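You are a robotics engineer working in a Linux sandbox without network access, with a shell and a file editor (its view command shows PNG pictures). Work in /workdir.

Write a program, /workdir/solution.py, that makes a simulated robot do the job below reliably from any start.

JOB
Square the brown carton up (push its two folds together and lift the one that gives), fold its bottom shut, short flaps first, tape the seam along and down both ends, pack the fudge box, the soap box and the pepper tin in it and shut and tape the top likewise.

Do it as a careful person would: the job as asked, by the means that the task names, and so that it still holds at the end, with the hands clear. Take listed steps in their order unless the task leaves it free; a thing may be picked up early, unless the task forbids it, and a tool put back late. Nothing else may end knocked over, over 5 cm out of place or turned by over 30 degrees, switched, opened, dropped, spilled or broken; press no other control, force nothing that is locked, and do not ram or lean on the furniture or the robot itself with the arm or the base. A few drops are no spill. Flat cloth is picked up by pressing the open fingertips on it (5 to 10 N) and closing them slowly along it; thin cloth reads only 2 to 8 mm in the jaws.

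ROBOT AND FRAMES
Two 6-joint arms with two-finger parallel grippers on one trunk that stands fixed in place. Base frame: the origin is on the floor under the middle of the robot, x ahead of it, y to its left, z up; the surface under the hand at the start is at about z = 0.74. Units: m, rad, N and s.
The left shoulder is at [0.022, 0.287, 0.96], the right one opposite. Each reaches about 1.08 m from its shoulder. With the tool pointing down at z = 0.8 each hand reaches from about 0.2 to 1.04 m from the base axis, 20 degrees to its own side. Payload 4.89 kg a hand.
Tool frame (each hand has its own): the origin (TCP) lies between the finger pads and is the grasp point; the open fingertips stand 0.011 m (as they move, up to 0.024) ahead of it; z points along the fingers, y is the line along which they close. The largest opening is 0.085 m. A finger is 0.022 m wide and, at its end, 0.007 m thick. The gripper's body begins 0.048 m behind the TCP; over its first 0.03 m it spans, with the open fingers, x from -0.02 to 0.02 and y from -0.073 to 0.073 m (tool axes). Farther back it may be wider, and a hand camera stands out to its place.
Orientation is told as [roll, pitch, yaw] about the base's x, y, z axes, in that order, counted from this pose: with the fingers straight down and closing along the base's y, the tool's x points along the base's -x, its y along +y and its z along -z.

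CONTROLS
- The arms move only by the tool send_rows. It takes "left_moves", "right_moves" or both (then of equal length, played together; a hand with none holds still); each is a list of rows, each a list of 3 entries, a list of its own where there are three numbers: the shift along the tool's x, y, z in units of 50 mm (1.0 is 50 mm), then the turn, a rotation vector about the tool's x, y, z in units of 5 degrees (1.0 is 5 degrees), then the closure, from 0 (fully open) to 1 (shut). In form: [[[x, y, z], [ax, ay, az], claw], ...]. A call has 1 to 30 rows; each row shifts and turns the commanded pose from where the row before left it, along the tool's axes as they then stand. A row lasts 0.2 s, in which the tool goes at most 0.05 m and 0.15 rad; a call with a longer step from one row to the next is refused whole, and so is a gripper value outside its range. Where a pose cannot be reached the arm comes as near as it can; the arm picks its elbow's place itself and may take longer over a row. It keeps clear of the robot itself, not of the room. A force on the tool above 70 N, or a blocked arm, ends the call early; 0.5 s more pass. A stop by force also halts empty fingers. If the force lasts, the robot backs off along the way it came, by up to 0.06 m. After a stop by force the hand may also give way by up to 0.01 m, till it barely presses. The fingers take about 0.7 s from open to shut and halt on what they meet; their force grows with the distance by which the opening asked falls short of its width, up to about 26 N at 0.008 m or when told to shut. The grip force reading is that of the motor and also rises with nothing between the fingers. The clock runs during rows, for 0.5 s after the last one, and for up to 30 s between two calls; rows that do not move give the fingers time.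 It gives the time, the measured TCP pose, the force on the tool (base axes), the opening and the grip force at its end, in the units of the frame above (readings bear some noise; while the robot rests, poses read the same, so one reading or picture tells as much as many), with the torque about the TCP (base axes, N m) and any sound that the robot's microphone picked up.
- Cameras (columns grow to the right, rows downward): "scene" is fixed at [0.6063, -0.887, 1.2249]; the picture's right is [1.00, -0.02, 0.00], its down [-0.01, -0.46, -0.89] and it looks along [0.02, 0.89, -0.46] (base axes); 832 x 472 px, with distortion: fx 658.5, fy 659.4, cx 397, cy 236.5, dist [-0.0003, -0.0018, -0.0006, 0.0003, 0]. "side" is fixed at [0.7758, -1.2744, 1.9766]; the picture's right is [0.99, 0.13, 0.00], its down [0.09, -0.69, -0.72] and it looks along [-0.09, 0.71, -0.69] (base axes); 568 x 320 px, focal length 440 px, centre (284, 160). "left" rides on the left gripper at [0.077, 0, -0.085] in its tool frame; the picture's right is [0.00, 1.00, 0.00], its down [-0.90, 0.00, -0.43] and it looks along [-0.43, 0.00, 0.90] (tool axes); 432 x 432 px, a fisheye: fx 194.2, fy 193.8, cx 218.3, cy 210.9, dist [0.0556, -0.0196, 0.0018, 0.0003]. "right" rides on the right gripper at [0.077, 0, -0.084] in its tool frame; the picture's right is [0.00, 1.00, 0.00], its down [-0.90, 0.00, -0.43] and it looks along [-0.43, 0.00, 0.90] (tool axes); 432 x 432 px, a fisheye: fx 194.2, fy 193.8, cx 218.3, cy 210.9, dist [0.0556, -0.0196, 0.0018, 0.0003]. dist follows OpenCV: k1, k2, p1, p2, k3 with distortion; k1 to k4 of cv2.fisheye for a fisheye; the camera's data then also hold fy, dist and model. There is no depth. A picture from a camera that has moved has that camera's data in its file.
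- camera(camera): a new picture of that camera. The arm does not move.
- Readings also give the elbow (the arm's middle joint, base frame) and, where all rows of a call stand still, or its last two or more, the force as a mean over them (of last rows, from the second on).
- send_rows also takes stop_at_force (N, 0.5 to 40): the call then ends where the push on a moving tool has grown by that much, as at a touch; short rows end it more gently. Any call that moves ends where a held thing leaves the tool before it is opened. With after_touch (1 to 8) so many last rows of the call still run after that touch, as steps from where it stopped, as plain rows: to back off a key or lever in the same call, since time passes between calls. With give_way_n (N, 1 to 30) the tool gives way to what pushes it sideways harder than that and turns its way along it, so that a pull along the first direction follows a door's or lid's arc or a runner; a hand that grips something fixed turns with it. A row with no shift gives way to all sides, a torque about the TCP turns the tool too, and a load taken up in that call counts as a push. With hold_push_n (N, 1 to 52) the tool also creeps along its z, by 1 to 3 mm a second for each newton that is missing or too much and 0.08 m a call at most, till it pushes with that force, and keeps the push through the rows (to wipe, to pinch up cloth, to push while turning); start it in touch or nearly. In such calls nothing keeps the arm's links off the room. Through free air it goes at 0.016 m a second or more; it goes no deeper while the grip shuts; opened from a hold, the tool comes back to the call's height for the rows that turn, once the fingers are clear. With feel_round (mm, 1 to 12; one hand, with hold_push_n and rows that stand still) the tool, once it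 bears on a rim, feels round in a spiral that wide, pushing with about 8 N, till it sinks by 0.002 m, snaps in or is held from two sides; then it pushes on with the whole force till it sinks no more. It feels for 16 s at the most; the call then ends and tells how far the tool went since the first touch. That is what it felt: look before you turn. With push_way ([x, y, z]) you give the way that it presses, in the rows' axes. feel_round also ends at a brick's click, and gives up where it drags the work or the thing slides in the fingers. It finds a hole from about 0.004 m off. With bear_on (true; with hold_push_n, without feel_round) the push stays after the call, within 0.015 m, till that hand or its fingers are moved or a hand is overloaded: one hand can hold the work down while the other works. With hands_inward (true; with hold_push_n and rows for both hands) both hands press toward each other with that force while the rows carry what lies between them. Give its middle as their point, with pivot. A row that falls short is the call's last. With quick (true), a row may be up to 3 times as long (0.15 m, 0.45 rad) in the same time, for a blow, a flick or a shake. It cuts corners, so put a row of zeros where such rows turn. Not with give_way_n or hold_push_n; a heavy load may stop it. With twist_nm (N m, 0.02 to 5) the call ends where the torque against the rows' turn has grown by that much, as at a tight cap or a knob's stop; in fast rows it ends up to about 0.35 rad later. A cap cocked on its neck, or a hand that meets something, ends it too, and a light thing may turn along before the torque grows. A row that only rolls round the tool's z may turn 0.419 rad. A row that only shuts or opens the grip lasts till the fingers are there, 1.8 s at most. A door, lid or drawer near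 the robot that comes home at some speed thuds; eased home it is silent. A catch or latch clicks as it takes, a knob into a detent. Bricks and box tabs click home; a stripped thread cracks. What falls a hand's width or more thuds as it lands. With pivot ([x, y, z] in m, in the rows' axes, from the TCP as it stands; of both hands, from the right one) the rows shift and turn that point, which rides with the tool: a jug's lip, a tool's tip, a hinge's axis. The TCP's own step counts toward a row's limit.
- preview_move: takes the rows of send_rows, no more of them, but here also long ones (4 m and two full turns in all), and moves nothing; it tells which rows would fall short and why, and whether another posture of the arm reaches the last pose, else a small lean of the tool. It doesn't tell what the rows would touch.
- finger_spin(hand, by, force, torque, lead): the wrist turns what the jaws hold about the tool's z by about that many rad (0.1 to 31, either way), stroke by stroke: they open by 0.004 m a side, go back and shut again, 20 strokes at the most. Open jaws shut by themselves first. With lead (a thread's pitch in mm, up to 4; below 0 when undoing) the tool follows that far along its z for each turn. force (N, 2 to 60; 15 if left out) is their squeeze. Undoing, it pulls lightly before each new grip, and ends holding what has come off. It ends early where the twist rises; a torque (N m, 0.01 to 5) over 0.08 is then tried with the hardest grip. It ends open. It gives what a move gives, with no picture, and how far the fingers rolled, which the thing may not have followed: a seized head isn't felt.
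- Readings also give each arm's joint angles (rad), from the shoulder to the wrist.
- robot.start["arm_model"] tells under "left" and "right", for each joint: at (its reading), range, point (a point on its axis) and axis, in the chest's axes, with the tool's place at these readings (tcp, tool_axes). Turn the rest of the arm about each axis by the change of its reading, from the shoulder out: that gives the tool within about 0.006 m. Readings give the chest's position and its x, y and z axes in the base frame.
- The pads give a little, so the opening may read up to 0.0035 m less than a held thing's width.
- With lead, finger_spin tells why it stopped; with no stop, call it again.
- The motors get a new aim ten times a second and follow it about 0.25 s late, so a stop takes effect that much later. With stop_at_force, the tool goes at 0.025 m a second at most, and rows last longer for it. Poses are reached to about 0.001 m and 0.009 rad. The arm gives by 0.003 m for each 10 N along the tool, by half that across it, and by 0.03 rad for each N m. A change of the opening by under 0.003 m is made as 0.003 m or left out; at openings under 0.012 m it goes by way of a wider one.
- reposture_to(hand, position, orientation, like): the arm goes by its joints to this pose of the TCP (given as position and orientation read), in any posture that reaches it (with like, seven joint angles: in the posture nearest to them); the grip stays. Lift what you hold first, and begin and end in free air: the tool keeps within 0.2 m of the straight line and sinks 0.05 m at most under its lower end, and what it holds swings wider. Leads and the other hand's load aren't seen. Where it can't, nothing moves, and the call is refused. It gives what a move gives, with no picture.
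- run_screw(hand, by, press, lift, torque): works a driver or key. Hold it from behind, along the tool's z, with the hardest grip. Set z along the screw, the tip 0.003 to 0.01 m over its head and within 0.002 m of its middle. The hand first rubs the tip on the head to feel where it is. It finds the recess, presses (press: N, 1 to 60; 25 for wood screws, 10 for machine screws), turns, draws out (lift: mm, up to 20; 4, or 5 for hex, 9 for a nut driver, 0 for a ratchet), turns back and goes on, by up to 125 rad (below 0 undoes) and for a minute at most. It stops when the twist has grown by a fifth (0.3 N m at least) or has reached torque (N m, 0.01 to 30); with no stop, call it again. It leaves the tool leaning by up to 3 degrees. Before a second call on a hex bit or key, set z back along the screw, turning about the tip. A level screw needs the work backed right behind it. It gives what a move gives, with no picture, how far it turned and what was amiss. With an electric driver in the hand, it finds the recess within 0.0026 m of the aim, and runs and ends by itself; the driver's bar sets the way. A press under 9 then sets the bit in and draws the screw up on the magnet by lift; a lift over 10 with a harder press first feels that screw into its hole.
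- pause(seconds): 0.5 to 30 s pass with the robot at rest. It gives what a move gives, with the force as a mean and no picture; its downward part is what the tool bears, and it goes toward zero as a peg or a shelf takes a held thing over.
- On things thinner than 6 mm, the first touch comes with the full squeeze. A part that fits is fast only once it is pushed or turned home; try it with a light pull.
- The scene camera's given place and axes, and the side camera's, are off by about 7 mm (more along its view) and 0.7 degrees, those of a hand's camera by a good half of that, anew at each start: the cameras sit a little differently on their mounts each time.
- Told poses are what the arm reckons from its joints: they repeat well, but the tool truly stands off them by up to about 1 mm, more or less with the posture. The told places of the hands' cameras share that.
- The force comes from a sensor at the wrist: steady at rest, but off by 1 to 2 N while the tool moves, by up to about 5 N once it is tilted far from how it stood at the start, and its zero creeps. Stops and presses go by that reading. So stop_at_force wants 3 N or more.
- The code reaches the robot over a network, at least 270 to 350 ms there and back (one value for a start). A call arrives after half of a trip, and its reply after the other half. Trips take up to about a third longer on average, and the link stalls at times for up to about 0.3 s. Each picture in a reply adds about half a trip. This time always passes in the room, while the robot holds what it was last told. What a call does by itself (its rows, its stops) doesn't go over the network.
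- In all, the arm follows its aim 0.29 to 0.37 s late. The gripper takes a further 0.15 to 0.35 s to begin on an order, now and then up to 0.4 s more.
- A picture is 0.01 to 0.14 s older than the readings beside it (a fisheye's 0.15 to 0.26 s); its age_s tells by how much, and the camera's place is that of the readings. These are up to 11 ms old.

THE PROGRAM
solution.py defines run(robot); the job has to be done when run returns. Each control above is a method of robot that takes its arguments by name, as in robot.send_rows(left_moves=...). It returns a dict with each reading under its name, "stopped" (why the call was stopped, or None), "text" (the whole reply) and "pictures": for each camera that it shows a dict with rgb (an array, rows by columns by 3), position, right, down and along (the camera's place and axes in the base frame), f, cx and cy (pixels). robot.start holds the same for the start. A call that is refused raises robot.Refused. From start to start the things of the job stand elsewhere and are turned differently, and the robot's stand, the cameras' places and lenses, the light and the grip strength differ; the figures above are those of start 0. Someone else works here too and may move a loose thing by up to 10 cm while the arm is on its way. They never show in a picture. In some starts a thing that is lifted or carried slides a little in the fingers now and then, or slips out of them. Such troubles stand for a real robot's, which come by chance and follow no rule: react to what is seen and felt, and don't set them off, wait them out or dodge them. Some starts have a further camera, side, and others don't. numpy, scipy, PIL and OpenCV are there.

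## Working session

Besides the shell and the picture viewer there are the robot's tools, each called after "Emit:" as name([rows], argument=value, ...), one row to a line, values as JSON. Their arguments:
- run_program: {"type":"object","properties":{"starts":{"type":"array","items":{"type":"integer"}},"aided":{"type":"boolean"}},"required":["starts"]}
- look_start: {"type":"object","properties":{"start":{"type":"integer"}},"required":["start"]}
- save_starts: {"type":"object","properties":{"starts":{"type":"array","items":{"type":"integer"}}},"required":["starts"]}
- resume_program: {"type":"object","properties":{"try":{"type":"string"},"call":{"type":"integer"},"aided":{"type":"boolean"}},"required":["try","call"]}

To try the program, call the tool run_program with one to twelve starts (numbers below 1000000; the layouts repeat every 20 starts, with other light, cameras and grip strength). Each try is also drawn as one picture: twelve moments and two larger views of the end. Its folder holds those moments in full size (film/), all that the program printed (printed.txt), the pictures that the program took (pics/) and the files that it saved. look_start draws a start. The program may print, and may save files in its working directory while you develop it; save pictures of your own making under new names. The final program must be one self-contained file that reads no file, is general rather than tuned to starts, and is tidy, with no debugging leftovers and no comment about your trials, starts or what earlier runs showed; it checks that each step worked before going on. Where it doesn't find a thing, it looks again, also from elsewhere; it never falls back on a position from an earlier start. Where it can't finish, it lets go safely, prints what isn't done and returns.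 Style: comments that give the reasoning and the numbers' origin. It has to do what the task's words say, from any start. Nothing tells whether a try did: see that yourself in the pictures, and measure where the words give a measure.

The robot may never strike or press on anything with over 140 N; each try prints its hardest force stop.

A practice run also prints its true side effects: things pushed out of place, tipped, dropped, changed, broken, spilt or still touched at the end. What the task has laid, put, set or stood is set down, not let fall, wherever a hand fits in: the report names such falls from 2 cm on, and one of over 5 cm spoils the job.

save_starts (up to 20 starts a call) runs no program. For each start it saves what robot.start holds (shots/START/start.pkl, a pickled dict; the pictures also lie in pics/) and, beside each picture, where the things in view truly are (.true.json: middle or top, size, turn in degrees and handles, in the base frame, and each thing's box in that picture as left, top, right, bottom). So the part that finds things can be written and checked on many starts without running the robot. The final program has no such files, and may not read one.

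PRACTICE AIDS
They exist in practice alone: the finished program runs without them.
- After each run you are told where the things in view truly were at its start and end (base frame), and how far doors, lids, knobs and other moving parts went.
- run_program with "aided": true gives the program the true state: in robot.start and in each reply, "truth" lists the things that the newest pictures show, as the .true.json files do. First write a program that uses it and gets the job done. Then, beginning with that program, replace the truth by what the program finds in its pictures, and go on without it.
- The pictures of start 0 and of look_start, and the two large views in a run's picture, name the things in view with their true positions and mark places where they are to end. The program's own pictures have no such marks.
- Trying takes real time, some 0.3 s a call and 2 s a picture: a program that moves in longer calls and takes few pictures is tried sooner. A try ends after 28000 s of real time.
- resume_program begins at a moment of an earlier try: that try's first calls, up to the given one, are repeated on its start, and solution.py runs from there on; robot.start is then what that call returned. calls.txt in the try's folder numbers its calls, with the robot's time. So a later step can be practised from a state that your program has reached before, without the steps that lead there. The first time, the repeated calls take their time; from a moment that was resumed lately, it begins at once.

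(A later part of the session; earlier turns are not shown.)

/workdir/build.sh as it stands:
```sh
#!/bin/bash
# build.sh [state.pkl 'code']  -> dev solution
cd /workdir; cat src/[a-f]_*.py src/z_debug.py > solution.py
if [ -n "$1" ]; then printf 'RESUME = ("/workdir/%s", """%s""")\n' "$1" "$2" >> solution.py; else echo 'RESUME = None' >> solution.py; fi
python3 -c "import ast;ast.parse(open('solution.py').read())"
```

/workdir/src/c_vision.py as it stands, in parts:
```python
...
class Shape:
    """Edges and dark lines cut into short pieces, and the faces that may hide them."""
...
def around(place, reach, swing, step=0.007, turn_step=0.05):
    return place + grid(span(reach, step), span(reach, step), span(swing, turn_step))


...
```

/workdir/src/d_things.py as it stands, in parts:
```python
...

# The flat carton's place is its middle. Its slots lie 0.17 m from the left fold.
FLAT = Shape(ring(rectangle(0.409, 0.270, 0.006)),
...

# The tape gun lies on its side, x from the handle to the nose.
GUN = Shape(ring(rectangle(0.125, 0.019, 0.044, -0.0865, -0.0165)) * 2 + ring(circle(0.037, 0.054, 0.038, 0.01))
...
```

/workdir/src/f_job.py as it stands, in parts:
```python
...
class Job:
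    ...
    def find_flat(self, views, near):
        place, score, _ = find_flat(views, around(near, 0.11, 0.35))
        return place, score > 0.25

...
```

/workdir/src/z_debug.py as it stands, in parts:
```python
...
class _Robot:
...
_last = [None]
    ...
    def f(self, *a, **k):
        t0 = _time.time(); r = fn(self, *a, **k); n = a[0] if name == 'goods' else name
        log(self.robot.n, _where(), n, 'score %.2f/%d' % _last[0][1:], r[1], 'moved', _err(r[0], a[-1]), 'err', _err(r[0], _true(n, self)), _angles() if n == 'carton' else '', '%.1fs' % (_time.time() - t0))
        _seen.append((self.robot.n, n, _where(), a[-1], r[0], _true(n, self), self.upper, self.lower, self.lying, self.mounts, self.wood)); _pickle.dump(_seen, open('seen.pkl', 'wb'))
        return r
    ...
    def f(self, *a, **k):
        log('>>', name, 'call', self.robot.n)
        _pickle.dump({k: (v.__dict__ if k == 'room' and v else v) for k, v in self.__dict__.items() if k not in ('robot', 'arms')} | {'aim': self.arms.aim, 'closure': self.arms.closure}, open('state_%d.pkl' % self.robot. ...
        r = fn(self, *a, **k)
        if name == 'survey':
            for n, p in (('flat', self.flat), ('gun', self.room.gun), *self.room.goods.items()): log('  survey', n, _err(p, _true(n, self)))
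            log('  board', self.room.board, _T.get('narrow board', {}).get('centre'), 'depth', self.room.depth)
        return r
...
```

```bash
cd /workdir && cat src/f_job.py src/z_debug.py
```

```text
# ------------------------------------------------------------------- the job

class Job:
    def __init__(self, robot):
        self.robot, self.arms = robot, Arms(robot)
        self.mounts = dict.fromkeys(HANDS, np.zeros(6))
        self.wood = self.room = self.flat = self.grip = None
        self.carton, self.upper, self.lower, self.lying = None, OPEN, OPEN, True

    @property
    def level(self):
        return carton_level(None if self.lying else self.lower)

    @property
    def top(self):
        return carton_top(self.upper, self.lower, self.lying)

    # ---- looking

    def look(self, hands=HANDS):
        self.arms.rest()        # a picture is up to 0.26 s older than the pose told with it
        return [View(self.robot.camera(camera=hand)['pictures'][hand], self.mounts[hand], self.wood) for hand in hands]

    def spots(self, x, y, step=0.006):
        """Places all over a part of the table."""
        own = grid(np.arange(*x, step), np.arange(*y, step), [0])
        return np.c_[to_base(self.room.table, own)[:, :2], np.full(len(own), self.room.table[2])]

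    def survey(self):
        """Finds the table, learns how the cameras sit and finds the things."""
        first = [View(self.robot.start['pictures'][hand]) for hand in HANDS]
        table, score, _ = find_table(first)
        require(score > 0.4, 'the table is not found')
        series = [first]
        for poses in Room(table).surveying():
            self.arms.travel(**poses)
            series.append(self.look())
        for hand, views in zip(HANDS, zip(*series)):
            self.mounts[hand] = calibrate(views)[0]
        views = series[0] + series[-1]
        table = fit(TABLE_RIM, views, table)[0]
        self.wood = wood_tint(views, table)
        for view in views:
            view.wood = self.wood
        room = self.room = Room(table, free_depth(views, table))
        views = series[-1]
        self.flat = find_flat(views, np.vstack([self.spots((0.3, 0.7), (0.03, 0.32), 0.008) + [0, 0, yaw]
                                                for yaw in span(0.8, 0.05)]))[0]
        room.gun = find_gun(views, self.spots((0.55, 0.95), (0, 0.45)))[0]
        spots = self.spots((0, 0.4), (0, 0.42))
        for name in GOODS:
            room.goods[name] = find_goods(name, views[:1], spots)[0]
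            spots = spots[norm(spots[:, :2] - room.goods[name][:2]) > 0.055]
        room.board = find_board(views[:1], room.goods)[0]

    def home_in(self, name, place, find, hover):
        """Hovers over a thing until a look from there shows it where it was thought to be."""
        for _ in range(4):
            poses = hover(place)
            self.arms.travel(**poses)
            found, sure = find(self.look(list(poses)), place)
            if not sure:
                self.arms.travel(**self.room.watching(spot(place, 0, 0, 0.1), list(poses)))
                found, sure = find(self.look(list(poses)), place)
            elif norm((found - place) * [1, 1, 0.15]) < 0.015:
                return found
            place = found if sure else place
        raise Trouble(f'the {name} is not found')

    def find_flat(self, views, near):
        place, score, _ = find_flat(views, around(near, 0.11, 0.35))
        return place, score > 0.25

    def find_gun(self, views, near):
        place, score, _ = find_gun(views, around(moved(near, 0.038, 0.01), 0.12, 0, 0.005))
        return np.r_[place[:2], near[2] + wrap(place[2] - near[2])], score > 0.4

    def find_carton(self, views, near):
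        place, score, _ = search(carton_shape(self.upper, self.lower, self.lying), views, around(near, 0.11, 0.25, 0.008, 0.06))
        return place, score > 0.3

    def watch_carton(self):
        """Both hands step back and look; the carton has to be in the state that it is thought to be in."""
        self.carton = self.home_in('carton', self.carton, self.find_carton,
                                   lambda place: self.room.watching(spot(place, 0, 0, self.top - 0.08)))

    def approach_carton(self, hover):
        self.carton = self.home_in('carton', self.carton, self.find_carton, hover)

    # ---- feeling

    def press(self, hands, force, zeros):
        """Goes down in short steps till each hand bears on what is under it with a force."""
        for _ in range(12):
            missing = {hand: force - (self.arms.force(hand) - zeros[hand])[2] for hand in hands}
            if max(missing.values()) < 1.5:
                return
            # An arm and the card under it give by about 0.5 mm for a newton.
            self.arms.go(step=0.003, **{hand: shifted(self.arms.aim[hand], -Z * np.clip(0.0005 * m, -0.001, 0.003))
                                        for hand, m in missing.items()})
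        require(False, 'a hand finds nothing to press on')

    def zeros(self):
        self.arms.rest()
        return {hand: self.arms.force(hand) for hand in HANDS}

    def lift_off(self, hands, height=0.03):
        """Open fingers that leave a surface may be told as having lost it; that is meant here."""
        goals = {hand: shifted(self.arms.aim[hand], height * Z) for hand in hands}
        for _ in range(3):
            try:
                return self.arms.go(step=0.008, **goals)
            except Lost:
                pass

    # ---- squaring up

    def slide_flat(self):
        """Slides the flat carton, if need be, to where there is room for a hand at either fold."""
        arms = self.arms
        for _ in range(4):
            self.flat = self.home_in('flat carton', self.flat, self.find_flat, lambda flat: on_flat(flat, 0.16))
            if min(self.room.squaring_margins(self.flat)) > 0:
                return
            goal, margin = best(nearest_first(around(self.flat, 0.12, 0.5, 0.015, 0.1), self.flat),
                                self.room.squaring_margins, 0.008)
            require(margin > -0.005, 'there is no room to square the carton up')
            zeros = self.zeros()
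            arms.go(step=0.025, **on_flat(self.flat, 0.022))
            self.press(HANDS, 9, zeros)
            start, nominal = dict(arms.aim), on_flat(self.flat, 0)
            ways = [on_flat(place, 0) for place in np.linspace(self.flat, goal, 6)[1:]]
            arms.go(step=0.005, swing=0.03, **{hand: [shifted(way[hand], start[hand][0] - nominal[hand][0]) for way in ways]
                                               for hand in HANDS})
            self.lift_off(HANDS)
            self.flat = goal
        require(False, 'the flat carton does not slide')

    def square_up(self):
        arms = self.arms
        self.slide_flat()
        self.flat = flat = self.home_in('flat carton', self.flat, self.find_flat, lambda flat: at_folds(flat, 0.012, 0.12))
        x = axes(flat)[0]
        arms.go(step=0.025, **at_folds(flat, 0.012, 0.06))
        require(not arms.go(touch=6, step=0.005, **at_folds(flat, 0.012)), 'a hand has come down on something')
        arms.go(step=0.003, **at_folds(flat, 0.004))
        require(arms.go(touch=5, step=0.002, left=at_folds(flat, -0.006)['left'], right=at_folds(flat, -0.006)['right']),
                'the folds are not felt')
        left, right = arms.aim['left'], arms.aim['right']

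        def sweep(start, end):
            arms.play({'right': [raising(right, x, a) for a in np.linspace(start, end, abs(end - start) // 3 + 1)[1:]]})

        arms.shift('right', -0.026 * x, step=0.003)
        sweep(3, 45)
        require(abs(arms.force('right') @ x) < 15, 'the fold has not given')
        arms.go(step=0.01, left=leaning_back(left, x))
        sweep(45, 87)
        arms.shift('left', 0.02 * Z - 0.015 * x, step=0.005)
        arms.shift('left', 0.2 * Z - 0.05 * x)
        arms.travel(**self.room.watching(spot(flat, -0.15, 0, 0.15), ['left']))
        # The card springs back by about 45 degrees, and by less the longer it is held.
        sweep(87, 135)
        arms.rest(9)
        sweep(135, 96)
        arms.shift('right', 0.03 * (x + Z), step=0.005)
        arms.shift('right', 0.05 * (x + Z))
        self.carton = moved(flat, -SHORT_WALL / 2 + 0.003)
        self.watch_carton()

    # ---- turning the carton over

    def turn_over(self, wish=None):
        """A quarter turn that brings the carton's near side to the top."""
        after = (self.upper, self.lower, False) if self.lying else (self.lower, self.upper, True)
        level = carton_level(None if after[2] else after[1])
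        high = np.hypot(self.level, level) + 0.018      # what swings under the middle clears the table
        goal = self.carton if wish is None else wish
        if self.room.landing((self.carton, self.level), goal, level, high, 90)[1] < 0.003:
            self.move_carton(self.room.turning_place(self.level, level, high))
        self.carry(self.carton if wish is None else wish, level, high, 90)
        self.upper, self.lower, self.lying = after
        self.let_go_of_carton()

    def move_carton(self, wish):
        self.carry(wish, self.level, self.level + 0.02, 0)
        self.let_go_of_carton()

    def let_go_of_carton(self):
        arms = self.arms
        arms.go(step=0.005, **{hand: shifted(arms.aim[hand], 0.03 * s * axes(self.carton)[0]) for hand, s in SIDE.items()})
        arms.go(step=0.025, swing=0.1, **over_walls(self.carton, self.top))
        self.watch_carton()

    def carry(self, wish, level, high, turned):
        """Both hands clamp the carton by its short walls and set it down near a wished place."""
        arms, room = self.arms, self.room
        self.approach_carton(lambda place: over_walls(place, self.top))
        start = self.carton, self.level
        place, margin = room.landing(start, wish, level, high, turned)
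        require(margin > -0.005, 'there is no room to carry the carton')
        ways = room.carrying_plan(start, (place, level), high, turned)[0]

        def go(first, last, **options):
            return arms.go(**{hand: way[first:last] for hand, way in ways.items()}, **options)

        def squeeze():
            return ((arms.force('right') - zeros['right']) - (arms.force('left') - zeros['left'])) @ axes(start[0])[0] / 2

        go(0, 1, step=0.025, swing=0.1)
        zeros = self.zeros()
        go(1, 2, step=0.004)
        require(squeeze() > 9, 'the carton is not felt between the hands')
        go(2, 3, step=0.01)
        go(3, 13, step=0.012, swing=0.07)
        go(13, 14, step=0.01)
        arms.go(touch=4, step=0.003, **{hand: shifted(arms.aim[hand], -0.022 * Z) for hand in HANDS})
        self.carton = place

    def make_room(self):
        """Brings the carton to where the arms have room for the flaps and the tape."""
        for _ in range(3):
            if min(self.room.work_margins(self.carton, self.lower)) > 0.003:
                return
            goal = self.room.work_place(self.lower)
            if norm((goal - self.carton) * [1, 1, 0.2]) < 0.015:
                return
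            self.move_carton(goal)
        require(False, 'the carton does not come to its place')

    # ---- the flaps

    def sweep_flaps(self, poses, start, end, **options):
        ways = [poses(self.carton, self.level, a) for a in np.linspace(start, end, abs(end - start) // 6 + 2)[1:]]
        return self.arms.play({hand: [way[hand] for way in ways] for hand in HANDS}, **options)

    def fold_short_flaps(self):
        """Held at 152 degrees for 8 s, they spring back to about 90."""
        arms = self.arms
        self.approach_carton(lambda place: on_short_flaps(place, self.level + 0.08, -25))
        arms.go(step=0.02, **on_short_flaps(self.carton, self.level, -25))
        require(not self.sweep_flaps(on_short_flaps, -25, 152, touch=18), 'a short flap is blocked')
        arms.rest(8)
        self.sweep_flaps(on_short_flaps, 152, 100)
        arms.go(step=0.015, **on_short_flaps(self.carton, self.level + 0.01, 70))
        arms.go(step=0.025, **on_short_flaps(self.carton, self.level + 0.13, 60))
        self.upper = SHORTS_IN
        self.watch_carton()

    def fold_long_flaps(self):
        """Held shut for 8 s, they stay near enough for one hand to press both down."""
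        arms = self.arms
        self.approach_carton(lambda place: on_long_flaps(place, self.level + 0.075, -15))
        arms.go(step=0.02, **on_long_flaps(self.carton, self.level, -15))
        require(not self.sweep_flaps(on_long_flaps, -15, 86, touch=15), 'a long flap is blocked')
        self.sweep_flaps(on_long_flaps, 86, 92)
        arms.rest(8)
        self.sweep_flaps(on_long_flaps, 92, 40)
        arms.go(step=0.025, **on_long_flaps(self.carton, self.level + 0.09, 20))
        self.upper = AJAR
        self.watch_carton()

    # ---- the tape

    def take_gun(self):
        arms = self.arms
        gun = self.room.gun = self.home_in('tape gun', self.room.gun, self.find_gun,
                                           lambda gun: {'right': on_gun(gun, 0.12) + (0.4,)})
        zero = self.zeros()['right']
        arms.go(step=0.025, right=on_gun(gun, 0.045))
        require(not arms.go(touch=8, step=0.005, right=on_gun(gun)), 'the hand has come down on the tape gun')
        arms.grip('right', 1)
        self.grip = GUN_GRIP
        require(0.015 < arms.opening('right') < 0.028, "the tape gun's handle is not in the jaws")
        arms.shift('right', 0.04 * Z, step=0.01)
        arms.shift('right', 0.16 * Z, step=0.025)
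        require((zero - self.zeros()['right'])[2] > 3, 'the tape gun has not come up')

    def put_gun_back(self):
        arms, gun = self.arms, self.room.gun
        arms.travel(step=0.03, swing=0.08, right=on_gun(gun, 0.2, self.grip))
        arms.go(step=0.025, right=on_gun(gun, 0.02, self.grip))
        arms.go(touch=6, step=0.003, right=on_gun(gun, -0.006, self.grip))
        arms.grip('right', 0.4)
        self.grip = None
        arms.shift('right', 0.05 * Z, step=0.015)
        arms.shift('right', 0.15 * Z)

    def roll(self, steps, zero, offset):
        """Rolls through steps of the seam. offset (x, z) learns by force where the card truly is."""
        for x, z, angle, nose, force in steps:
            normal = np.array([np.cos(rad(angle)), np.sin(rad(angle))])
            axle = np.array([x, z]) + offset + ROUND * normal - force * give(nose) @ normal
            self.arms.go(step=0.005, swing=0.04, right=rolling(self.carton, self.level, *axle, nose, self.grip))
            felt = (self.arms.force('right') - zero) @ lean(axes(self.carton)[0], 90 - angle)
            # Round an edge it is the next face whose place is in doubt.
            axis = int(0 < angle <= 90)
            offset[axis] += np.clip(0.7 * (felt - force) * (normal @ give(nose) @ normal) / normal[axis], -0.003, 0.003)
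        return felt

    def tape(self):
        arms, level = self.arms, self.level
        self.approach_carton(lambda place: {'left': astride(place, level, 0.12)})
        zeros = self.zeros()
        arms.go(step=0.01, left=astride(self.carton, level, 0.006))
        self.press(['left'], 17, zeros)
        self.upper = SHUT
        views = self.look()
        self.carton = place = fit(carton_shape(SHUT, self.lower), views, self.carton)[0]
        self.take_gun()

        def gun_at(x, z, nose):
            return rolling(place, level, x, z, nose, self.grip)

        arms.travel(step=0.03, swing=0.08, right=gun_at(0.19, 0.06, NOSE_START))
        arms.go(step=0.015, right=gun_at(0.16, LEG_Z, NOSE_START))
        zero, offset = self.zeros()['right'], np.array([0.016, 0.001])
        require(any(self.roll(UP_THE_END[:1], zero, offset) > 5 for _ in range(12)), 'the roller finds no wall')
        self.roll(UP_THE_END[1:], zero, offset)
        # The first 60 mm of tape hold the flaps while the left hand changes sides.
        self.lift_off(['left'])
        arms.go(step=0.02, left=out_of_the_way(place, level))
        self.roll(ALONG_THE_TOP, zero, offset)
        arms.go(step=0.02, left=beside_tape(place, level, 0.03))
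        zeros = self.zeros()
        arms.go(step=0.008, left=beside_tape(place, level, 0.003))
        self.press(['left'], 17, zeros)
        self.roll(DOWN_THE_END, zero, offset)
        arms.heard = ''
        for nose in range(NOSE_END - 8, NOSE_CUT - 1, -4):
            if 'snap' not in arms.heard:
                self.roll([(-EDGE_X, LEG_Z, 180, nose, 6.5)], zero, offset)
        require('snap' in arms.heard, 'the tape is not cut')
        arms.shift('right', -0.03 * axes(place)[0], step=0.006)
        self.lift_off(['left'])
        arms.go(step=0.02, left=out_of_the_way(place, level))
        arms.go(step=0.025, swing=0.08, right=[gun_at(-0.16, 0.1, NOSE_CUT), gun_at(0, 0.1, 0), gun_at(0.19, 0.1, NOSE_START)])
        self.put_gun_back()
        arms.shift('left', 0.06 * Z)
        self.watch_carton()

    # ---- packing

    def find_goods(self, name, views, near):
        spots = around(near, 0.12, 0, 0.005)
        for other, place in self.room.goods.items():
            spots = spots[(norm(spots[:, :2] - place[:2]) > 0.05) | (other == name)]
        place, score, _ = find_goods(name, views, spots)
        place[2] = near[2] + wrap(place[2] - near[2], np.pi) * (name != 'pepper tin')
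        return place, score > 0.3

    def pack(self, name):
        arms, room = self.arms, self.room
        foot, high = PACKING[name][1], CARRY_HEIGHT
        place, aside = room.way_to_pick(name, room.goods.pop(name))
        arms.travel(left=on_goods(name, place, high) + (0,))
        place = self.home_in(name, place, lambda views, near: self.find_goods(name, views, near),
                             lambda place: {'left': on_goods(name, place, 0.13)})
        arms.go(step=0.025, left=on_goods(name, place, BOARD + 0.04, aside))
        require(not arms.go(touch=6, step=0.005, left=on_goods(name, place, BOARD, aside)),
                f'the hand has come down on the {name}')
        arms.grip('left', 1)
        require(abs(arms.opening('left') - GOODS[name][1][1]) < 0.006, f'the {name} is not in the jaws')
        arms.shift('left', 0.03 * Z, step=0.01)
        arms.go(step=0.025, left=on_goods(name, place, high))
        self.carton = self.find_carton(self.look(['right']), self.carton)[0]
        goal = packed(name, self.carton)
        arms.travel(step=0.03, swing=0.1, left=on_goods(name, goal, high))
        self.look()
        require(not arms.go(touch=6, step=0.005, left=on_goods(name, goal, foot + 0.01)), f'the {name} does not go in')
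        require(arms.go(touch=4, step=0.002, left=on_goods(name, goal, foot - 0.012)), f'the {name} finds nothing to stand on')
        arms.grip('left', 0)
        arms.go(step=0.02, left=on_goods(name, goal, high))
        self.look(['left'])

    # ---- the whole

    def shut_and_tape(self):
        self.make_room()
        self.fold_short_flaps()
        self.fold_long_flaps()
        self.tape()

    def work(self):
        self.survey()
        self.square_up()
        self.turn_over(self.room.work_place(OPEN))
        self.shut_and_tape()
        self.turn_over()
        self.turn_over(self.room.work_place(SHUT))
        self.make_room()
        for name in PACKING:
            self.pack(name)
        self.shut_and_tape()


def run(robot):
    job = Job(robot)
    try:
        job.work()
    except (Trouble, robot.Refused) as trouble:
        print(f'Not done: {trouble}')


# ---- development only
import time as _time, traceback as _tb, inspect as _inspect, pickle as _pickle
np.set_printoptions(precision=3, suppress=True, linewidth=250)
_log = open('log.txt', 'w', buffering=1); _T = {}; _J = [None]; _seen = []
def _where():
    return '<'.join('%s:%d' % (f.function, f.lineno) for f in _inspect.stack(0)[2:] if 'self' in f.frame.f_locals and isinstance(f.frame.f_locals['self'], Job) and f.function[0] not in '_<' and f.function not in ('work', 'shut_and_tape'))[:70]
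def log(*a): print('%4.0f' % _J[0].arms.reply['clock'], *a, file=_log)
def _angles():
    return ' '.join(sorted(''.join(w[0] for w in k.split()[2:]).replace('b', 'B', k.split()[2] == 'back') + '%.0f' % v['now'] for k, v in _T.items() if 'now' in v and abs(v['now']) > 1.4))
def _true(name, job):
    try:
        if name == 'carton':
            a, b = (np.array(_T['brown carton %s wall' % s]['centre']) for s in ('left', 'right'))
            return np.r_[(a + b)[:2] / 2, np.arctan2(*(b - a)[1::-1])]
        t = _T[{'flat': 'brown carton', 'gun': 'red tape gun'}.get(name, name)]
        p = np.r_[t['centre'][:2], rad(t['yaw'])]
        return moved(p, 0.085) if name == 'flat' else p
    except KeyError: return np.full(3, np.nan)
def _err(p, t, period=np.pi): return np.r_[to_own(t, spot(p))[:2] * 1e3, deg(wrap(p[2] - t[2], period))].round(1)
class _Robot:
    def __init__(s, r): s.r = r; s.start = r.start; s.Refused = r.Refused; s.n = 0; s.note(r.start)
    def note(s, reply):
        for t in reply.get('truth', []): _T[t['name']] = t
    def __getattr__(s, name):
        def call(**k):
            s.n += 1; reply = getattr(s.r, name)(**k); s.note(reply)
            odd = [l[:150] for l in reply['text'].split('\n') if name != 'camera' and l and not l.startswith(('clock', 'left_', 'right_', 'stops so far', 'hardest press', 'chest', 'left joints', 'right joints', 'heard: rip'))]
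            odd = [o if 'as much as was asked' not in o and 'push on' not in o else 'touch' for o in odd]
            if odd: log('  !', s.n, _where(), odd)
            return reply
        return call
_search, _calibrate, _roll, _look = search, calibrate, Job.roll, Job.look
_last = [None]
def search(*a, **k):
    _last[0] = r = _search(*a, **k); return r
def calibrate(v):
    r = _calibrate(v); log('mount', (r[0] * 1e3).round(1), r[1:]); return r
def _wrap_find(fn, name):
    def f(self, *a, **k):
        t0 = _time.time(); r = fn(self, *a, **k); n = a[0] if name == 'goods' else name
        log(self.robot.n, _where(), n, 'score %.2f/%d' % _last[0][1:], r[1], 'moved', _err(r[0], a[-1]), 'err', _err(r[0], _true(n, self)), _angles() if n == 'carton' else '', '%.1fs' % (_time.time() - t0))
        _seen.append((self.robot.n, n, _where(), a[-1], r[0], _true(n, self), self.upper, self.lower, self.lying, self.mounts, self.wood)); _pickle.dump(_seen, open('seen.pkl', 'wb'))
        return r
    return f
for _n in ('flat', 'gun', 'carton', 'goods'): setattr(Job, 'find_' + _n, _wrap_find(getattr(Job, 'find_' + _n), _n))
def _logged_roll(self, steps, zero, offset):
    for step in steps:
        felt = _roll(self, [step], zero, offset); F = np.array([*axes(self.carton), Z])
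        p, r = self.arms.pose('right'); roller = to_own(self.carton, p + r @ self.grip[1].T @ (ROLLER - self.grip[0])) - self.level * Z
        log('   roll', self.robot.n, '%.0f %.0f a%d n%d' % (step[0] * 1e3, step[1] * 1e3, step[2], step[3]), 'at', (roller * 1e3).round(0), 'F', (F @ (self.arms.force('right') - zero)).round(1), 'off', (offset * 1e3).round(1), 'FL', (F @ self.arms.force('left')).round(0), self.arms.reply['text'].count('rip'))
    return felt
Job.roll = _logged_roll
def _step(name):
    fn = getattr(Job, name)
    def f(self, *a, **k):
        log('>>', name, 'call', self.robot.n)
        _pickle.dump({k: (v.__dict__ if k == 'room' and v else v) for k, v in self.__dict__.items() if k not in ('robot', 'arms')} | {'aim': self.arms.aim, 'closure': self.arms.closure}, open('state_%d.pkl' % self.robot.n, 'wb'))
        r = fn(self, *a, **k)
        if name == 'survey':
            for n, p in (('flat', self.flat), ('gun', self.room.gun), *self.room.goods.items()): log('  survey', n, _err(p, _true(n, self)))
            log('  board', self.room.board, _T.get('narrow board', {}).get('centre'), 'depth', self.room.depth)
        return r
    setattr(Job, name, f)
for _n in ('survey', 'square_up', 'turn_over', 'move_carton', 'fold_short_flaps', 'fold_long_flaps', 'tape', 'take_gun', 'put_gun_back', 'pack'): _step(_n)
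def run(robot):
    job = _J[0] = Job(_Robot(robot))
    try:
        if RESUME:
            st = _pickle.load(open(RESUME[0], 'rb')); job.arms.aim, job.arms.closure = st.pop('aim'), st.pop('closure')
            room = Room(None); room.__dict__ = st.pop('room'); job.__dict__.update(st, room=room); job.robot.n = int(RESUME[0].split('_')[-1][:-4])
            exec(RESUME[1], globals(), {'self': job})
        else: job.work()
        log('DONE')
    except Exception as e:
        log('FAILED', repr(e), _tb.format_exc()[-700:]); print('FAILED', repr(e))
```

```bash
cd /workdir && cat t9.py vt.py mont.py; ls runs | tail -8
```

```text
from vt import *
R=seen('022_start13')+seen('022_start0'); D=[]
for i,r in enumerate(R):
    t=r['true']
    if i==8: t=R[9]['true']
    D.append((views(r),t))
for k in (1,2,3,5,6,7,8,9,12,15,19):
    S,T,V=start(k); l=layout(k)[1]
    for v in V: v.wood=wood_tint(V,l['table'])
    D.append((V,l['flat']))
def mk(W=.135,L=.2045,cre=.049,faint=.05,fold=1,crease=1,slot=2):
    def al(y): return [([-L,y,.0075],[-.035,y,.0135]),([-.035,y,.0135],[L,y,.0135])]
    E=al(W)+al(-W)+[([-L,-W,.0075],[-L,W,.0075]),([L,-W,.0135],[L,W,.0135])]*fold
    return Shape(E,[([-.035,s*.055,.013],[-.035,s*.134,.013]) for s in(-1,1)]*slot+(al(cre)+al(-cre))*crease,faint=faint)
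if __name__=='__main__':
  for kw in (dict(),dict(crease=0),dict(W=.1365,crease=0),dict(crease=0,slot=4)):
    F=mk(**kw); o=[]; e=[]
    for V,t in D:
        p,s,n=fit(F,V,t); e.append(np.r_[to_own(t,spot(p))[:2]*1e3,deg(p[2]-t[2])])
        P=around(t,.11,.35); P=P[norm((P-t)*[1,1,.15])>.022]
        q,s2,_=search(F,V,P,tries=8)
        if norm((q-p)*[1,1,.15])<.01: s2=0
        o.append('%2.0f/%2.0f'%(100*s,100*s2))
    print(kw,*o,np.mean(e[:13],0),np.std(e[:13],0))
# offline helpers for vision tests
import pickle,json,glob,time,sys,numpy as np,cv2
from PIL import Image
G={}
for f in sorted(glob.glob('/workdir/src/[a-e]_*.py')): exec(compile(open(f).read(),f,'exec'),globals())
np.set_printoptions(precision=3,suppress=True,linewidth=200)
def start(k):
    S=pickle.load(open(f'/workdir/shots/{k}/start.pkl','rb')); T={}
    for f in glob.glob(f'/workdir/shots/{k}/pics/*.true.json'):
        for t in json.load(open(f))['things']: T[t['name']]=t
    return S,T,[View(S['pictures'][h]) for h in HANDS]
def pic(f):
    p=json.load(open(f.replace('.png','.json'))); p['rgb']=np.array(Image.open(f).convert('RGB')); return View(p)
def tp(t): return np.r_[t['centre'][:2],rad(t['yaw'])]
def err(p,t,period=2*np.pi): return np.r_[(p-t)[:2]*1e3,deg(wrap(p[2]-t[2],period))].round(1)
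def draw(view,items,s=2,mask=False):
    im=np.array(view.picture['rgb'])
    if mask: im[view.clear<.5]=im[view.clear<.5]//2+np.array([0,0,70],np.uint8)
    im=cv2.resize(im,None,fx=s,fy=s,interpolation=cv2.INTER_CUBIC)
    for shape,place in items:
        seen=shape.seen_from(to_own(place,view.eye)); m,a,n=shape.lay(view,place,seen)
        for p,d in zip(m,a): cv2.line(im,tuple(np.int32(((p-d*.6+.5)*s-.5)*16)),tuple(np.int32(((p+d*.6+.5)*s-.5)*16)),(0,255,0),1,cv2.LINE_AA,4)
    return im
def sheet(ims,cols,f='/workdir/v/a.png'):
    ims=list(ims); ims+=[ims[0]*0]*(-len(ims)%cols)
    Image.fromarray(np.vstack([np.hstack(ims[i:i+cols]) for i in range(0,len(ims),cols)])).save(f)
def flatview(v,p,z,xr,yr,res,xs=(),ys=()):
    X,Y=np.meshgrid(np.arange(xr[0],xr[1],res),np.arange(yr[1],yr[0],-res))
    P=to_base(p,np.stack([X,Y,X*0+z],-1)); im=sample(np.array(v.picture['rgb']),v.pixels(P)).copy()
    for x in xs: im[::5,int((x-xr[0])/res)]=(0,255,255)
    for y in ys: im[int((yr[1]-y)/res),::5]=(0,255,255)
    return im
def layout(k):
    l=pickle.load(open('/workdir/v/layouts.pkl','rb'))[k]; r=Room(l['table'],l['free']); r.gun=l['gun']; r.goods={n:l[n] for n in GOODS}
    r.board=np.r_[l['soap box'][:2],l['fudge box'][2]]; return r,l
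def seen(run):
    """records of a dev run: dict(n,name,where,near,found,true,upper,lower,lying,views)"""
    run=glob.glob('/workdir/runs/'+run+'*')[0]; R=pickle.load(open(run+'/seen.pkl','rb'))
    calls=[l.split() for l in open(run+'/calls.txt')]; cams=[int(c[0]) for c in calls if c[3]=='camera']
    pics=[f for f in sorted(glob.glob(run+'/pics/*.png')) if not f.split('/')[-1].startswith('000_')]
    cams=cams[len(cams)-len(pics):]; out=[]
    for n,name,where,near,found,true,upper,lower,lying,mounts,wood in R:
        fs=[]; k=n
        while k in cams: fs.insert(0,pics[cams.index(k)]); k-=1
        out.append(dict(n=n,name=name,where=where,near=near,found=found,true=true,upper=upper,lower=lower,lying=lying,files=fs,mounts=mounts,wood=wood))
    return out
def views(rec):
    V=[]
    for f in rec['files']:
        v=pic(f); v.remount(rec['mounts']['left' if 'left' in f.split('/')[-1] else 'right']); v.wood=rec['wood']; V.append(v)
    return V
import sys
from PIL import Image, ImageDraw
def mont(files,out,cols,size=None,crop=None):
    ims=[Image.open(f).convert('RGB') for f in files]
    if crop: ims=[i.crop(crop) for i in ims]
    if size: ims=[i.resize((size,int(size*i.height/i.width)),Image.LANCZOS) for i in ims]
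    w=max(i.width for i in ims);h=max(i.height for i in ims)
    W=Image.new('RGB',(w*cols,h*((len(ims)+cols-1)//cols)))
    for k,i in enumerate(ims):
        ImageDraw.Draw(i).text((3,3),'/'.join(files[k].split('/')[-3::2]),fill=(255,255,0))
        W.paste(i,(k%cols*w,k//cols*h))
    W.save(out)
if __name__=='__main__':
    # mont.py cols size [crop] files
    a=sys.argv[1:]; cols=int(a[0]); size=int(a[1]); a=a[2:]; crop=None
    if ',' in a[0]: crop=tuple(map(int,a[0].split(','))); a=a[1:]
    mont(a,'v/a.png',cols,size,crop)
020_start15
020_start19
020_start2
020_start3
020_start6
021_start0
022_start0
022_start13
```

```bash
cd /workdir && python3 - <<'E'
import re
p='src/d_things.py'; s=open(p).read()
a=s.index("# The flat carton's place"); b=s.index("# The tape gun lies")
s=s[:a]+'''# The flat carton's place is its middle. Its upper layer rises from the left fold to the slots,
# 0.17 m along. Brown card on a wooden top makes faint edges.
def along_flat(y):
    corners = [(-0.2045, y, 0.0075), (-0.035, y, 0.0135), (0.2045, y, 0.0135)]
    return list(zip(corners, corners[1:]))


FLAT = Shape(along_flat(0.135) + along_flat(-0.135)
             + [([x, -0.135, z], [x, 0.135, z]) for x, z in ((-0.2045, 0.0075), (0.2045, 0.0135))],
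             [([-0.035, s * 0.055, 0.013], [-0.035, s * 0.134, 0.013]) for s in (-1, 1)] * 2
             + along_flat(0.049) + along_flat(-0.049), faint=0.05)

'''+s[b:]
open(p,'w').write(s)
p='src/f_job.py'; s=open(p).read()
s=s.replace('''        place, score, _ = find_flat(views, around(near, 0.11, 0.35))
        return place, score > 0.25
''','''        place, score, _ = fit(FLAT, views, near)
        if score < 0.45:
            place, score, _ = max((place, score, 0), find_flat(views, around(near, 0.11, 0.35)), key=lambda f: f[1])
        return place, score > 0.4
''')
open(p,'w').write(s)
p='src/z_debug.py'; s=open(p).read()
s=s.replace('''def calibrate(v):''','''_fit = fit
def fit(*a, **k):
    _last[0] = r = _fit(*a, **k); return r
def calibrate(v):''')
open(p,'w').write(s)
E
./build.sh
```

```text
(no output)
```

Emit:
run_program(starts=[13,0], aided=true)

```text
start 13: the program ran to its end; ended at 555 s after 258 calls; force stops 0; side effects: none; picture: runs/023_start13/film.png
truly, at the start (base frame, m): brown carton middle [0.633, -0.018, 0.742], turned -45.0 degrees; fudge box middle [0.385, 0.103, 0.767], turned -45.0 degrees; brown carton inside top [0.601, -0.049, 0.828], turned -45.0 degrees; soap box middle [0.463, 0.18, 0.766], turned -45.0 degrees; pepper tin middle [0.541, 0.258, 0.768], turned -45.0 degrees; brown carton back bottom flap middle [0.687, -0.204, 0.752], turned to 0.0 degrees (shut 90.0, open 0.0); brown carton right bottom flap middle [0.714, -0.226, 0.745], turned to -0.0 degrees (shut 90.0, open 0.0); brown carton back wall middle [0.753, -0.138, 0.752], turned to 178.0 degrees (shut 90.0, open 0.0); open gear bag middle [0.654, 0.421, 0.794]; brown carton back top flap middle [0.819, -0.071, 0.752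], turned to 0.0 degrees (shut 90.0, open 0.0); brown carton front bottom flap middle [0.567, -0.084, 0.742], turned to 0.0 degrees (shut 90.0, open 0.0); narrow board middle [0.463, 0.18, 0.744], turned -45.0 degrees; brown carton left bottom flap middle [0.544, -0.056, 0.749], turned to 0.0 degrees (shut 90.0, open 0.0); red tape gun middle [0.936, -0.301, 0.769], turned 45.0 degrees; brown carton left wall middle [0.608, 0.007, 0.749], turned to 2.0 degrees (shut 90.0, open 0.0); brown carton front top flap middle [0.699, 0.049, 0.742], turned to 0.0 degrees (shut 90.0, open 0.0)
truly, at the end (base frame, m): brown carton middle [0.679, 0.014, 0.792], turned -25.0 degrees; fudge box middle [0.647, -0.069, 0.762], turned -115.0 degrees; brown carton inside top [0.642, -0.065, 0.748], turned -25.0 degrees; soap box middle [0.402, 0.106, 0.766], turned -44.0 degrees; pepper tin middle [0.541, 0.258, 0.768], turned -45.0 degrees; narrow board middle [0.463, 0.18, 0.744], turned -45.0 degrees; brown carton left wall middle [0.532, -0.013, 0.792], turned to 89.3 degrees (shut 90.0, open 0.0); brown carton left top flap middle [0.533, -0.014, 0.882], turned to 1.4 degrees (shut 90.0, open 0.0); brown carton left bottom flap middle [0.572, -0.031, 0.746], turned to 89.9 degrees (shut 90.0, open 0.0); brown carton back top flap middle [0.606, -0.144, 0.886], turned to 0.4 degrees (shut 90.0, open 0.0); brown carton front bottom flap middle [0.66, -0.025, 0.742], turned to 90.1 degrees (shut 90.0, open 0.0); brown carton front top flap middle [0.678, 0.013, 0.886], turned to 0.9 degrees (shut 90.0, open 0.0); open gear bag middle [0.654, 0.421, 0.794]; brown carton right top flap middle [0.752, -0.117, 0.882], turned to 1.4 degrees (shut 90.0, open 0.0); brown carton back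 bottom flap middle [0.625, -0.105, 0.742], turned to 90.0 degrees (shut 90.0, open 0.0); brown carton back wall middle [0.606, -0.144, 0.792], turned to 90.7 degrees (shut 90.0, open 0.0)
truly, parts that move: brown carton back bottom flap turns from 90 (shut) to 0 (open) degrees: 0 at the start, 0 to 90.4 on the way, 90 at the end; brown carton right bottom flap turns from 90 (shut) to 0 (open) degrees: -0 at the start, -0 to 154.5 on the way, 89.9 at the end; brown carton back wall turns from 90 (shut) to 0 (open) degrees: 178 at the start, 45.5 to 178 on the way, 90.7 at the end; brown carton back top flap turns from 90 (shut) to 0 (open) degrees: 0 at the start, 0 to 0.5 on the way, 0.4 at the end; brown carton front bottom flap turns from 90 (shut) to 0 (open) degrees: 0 at the start, 0 to 90.4 on the way, 90.1 at the end; brown carton left bottom flap turns from 90 (shut) to 0 (open) degrees: 0 at the start, 0 to 146.7 on the way, 89.9 at the end; brown carton left wall turns from 90 (shut) to 0 (open) degrees: 2 at the start, 2 to 134.5 on the way, 89.3 at the end; brown carton front top flap turns from 90 (shut) to 0 (open) degrees: 0 at the start, 0 to 0.9 on the way, 0.9 at the end
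FAILED Trouble('the soap box is not in the jaws')

start 0: the program ran to its end; ended at 67 s after 36 calls; force stops 0; side effects: tape gun is still touched; picture: runs/023_start0/film.png
truly, at the start (base frame, m): brown carton middle [0.611, -0.115, 0.742], turned -37.0 degrees; fudge box middle [0.351, -0.02, 0.767], turned -36.0 degrees; brown carton inside top [0.585, -0.151, 0.828], turned -37.0 degrees; soap box middle [0.415, 0.07, 0.766], turned -36.0 degrees; pepper tin middle [0.479, 0.16, 0.768], turned -36.0 degrees; open gear bag middle [0.619, 0.315, 0.794]; narrow board middle [0.415, 0.07, 0.744], turned -36.0 degrees; brown carton back bottom flap middle [0.69, -0.292, 0.752], turned to 0.0 degrees (shut 90.0, open 0.0); brown carton left top flap middle [0.637, -0.022, 0.749], turned to 0.0 degrees (shut 90.0, open 0.0); brown carton right bottom flap middle [0.721, -0.31, 0.745], turned to -0.0 degrees (shut 90.0, open 0.0); brown carton front bottom flap middle [0.555, -0.19, 0.742], turned to 0.0 degrees (shut 90.0, open 0.0); brown carton front top flap middle [0.668, -0.04, 0.742], turned to 0.0 degrees (shut 90.0, open 0.0); brown carton left bottom flap middle [0.529, -0.166, 0.749], turned to 0.0 degrees (shut 90.0, open 0.0); brown carton left wall middle [0.583, -0.094, 0.749], turned to 2.0 degrees (shut 90.0, open 0.0); brown carton back wall middle [0.747, -0.218, 0.752], turned to 178.0 degrees (shut 90.0, open 0.0); brown carton right wall middle [0.775, -0.239, 0.745], turned to 2.0 degrees (shut 90.0, open 0.0)
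truly, at the end (base frame, m): brown carton middle [0.643, -0.041, 0.742], turned -43.0 degrees; fudge box middle [0.351, -0.02, 0.767], turned -36.0 degrees; brown carton inside top [0.613, -0.073, 0.828], turned -43.0 degrees; soap box middle [0.415, 0.07, 0.766], turned -36.0 degrees; pepper tin middle [0.479, 0.16, 0.768], turned -36.0 degrees; red tape gun middle [0.869, -0.36, 0.769], turned 36.0 degrees; brown carton left wall middle [0.617, -0.017, 0.749], turned to 2.0 degrees (shut 90.0, open 0.0); brown carton right wall middle [0.794, -0.179, 0.745], turned to 2.0 degrees (shut 90.0, open 0.0); narrow board middle [0.415, 0.07, 0.744], turned -36.0 degrees; brown carton left top flap middle [0.678, 0.049, 0.749], turned to 0.0 degrees (shut 90.0, open 0.0); brown carton left bottom flap middle [0.556, -0.083, 0.749], turned to 0.0 degrees (shut 90.0, open 0.0); brown carton right top flap middle [0.855, -0.113, 0.745], turned to 0.0 degrees (shut 90.0, open 0.0); brown carton right bottom flap middle [0.733, -0.245, 0.745], turned to -0.0 degrees (shut 90.0, open 0.0); brown carton back wall middle [0.768, -0.155, 0.752], turned to 178.0 degrees (shut 90.0, open 0.0); brown carton front top flap middle [0.706, 0.029, 0.742], turned to 0.1 degrees (shut 90.0, open 0.0); brown carton front bottom flap middle [0.58, -0.11, 0.742], turned to 0.1 degrees (shut 90.0, open 0.0)
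truly, parts that move: brown carton back bottom flap turns from 90 (shut) to 0 (open) degrees: 0 at the start, 0 to 0 on the way, 0 at the end; brown carton left top flap turns from 90 (shut) to 0 (open) degrees: 0 at the start, 0 to 0 on the way, 0 at the end; brown carton right bottom flap turns from 90 (shut) to 0 (open) degrees: -0 at the start, -0 to -0 on the way, -0 at the end; brown carton front bottom flap turns from 90 (shut) to 0 (open) degrees: 0 at the start, 0 to 0.1 on the way, 0.1 at the end; brown carton front top flap turns from 90 (shut) to 0 (open) degrees: 0 at the start, 0 to 0.1 on the way, 0.1 at the end; brown carton left bottom flap turns from 90 (shut) to 0 (open) degrees: 0 at the start, 0 to 0 on the way, 0 at the end; brown carton left wall turns from 90 (shut) to 0 (open) degrees: 2 at the start, 2 to 2 on the way, 2 at the end; brown carton back wall turns from 90 (shut) to 0 (open) degrees: 178 at the start, 178 to 178 on the way, 178 at the end
FAILED Trouble('a hand has come down on something')
```

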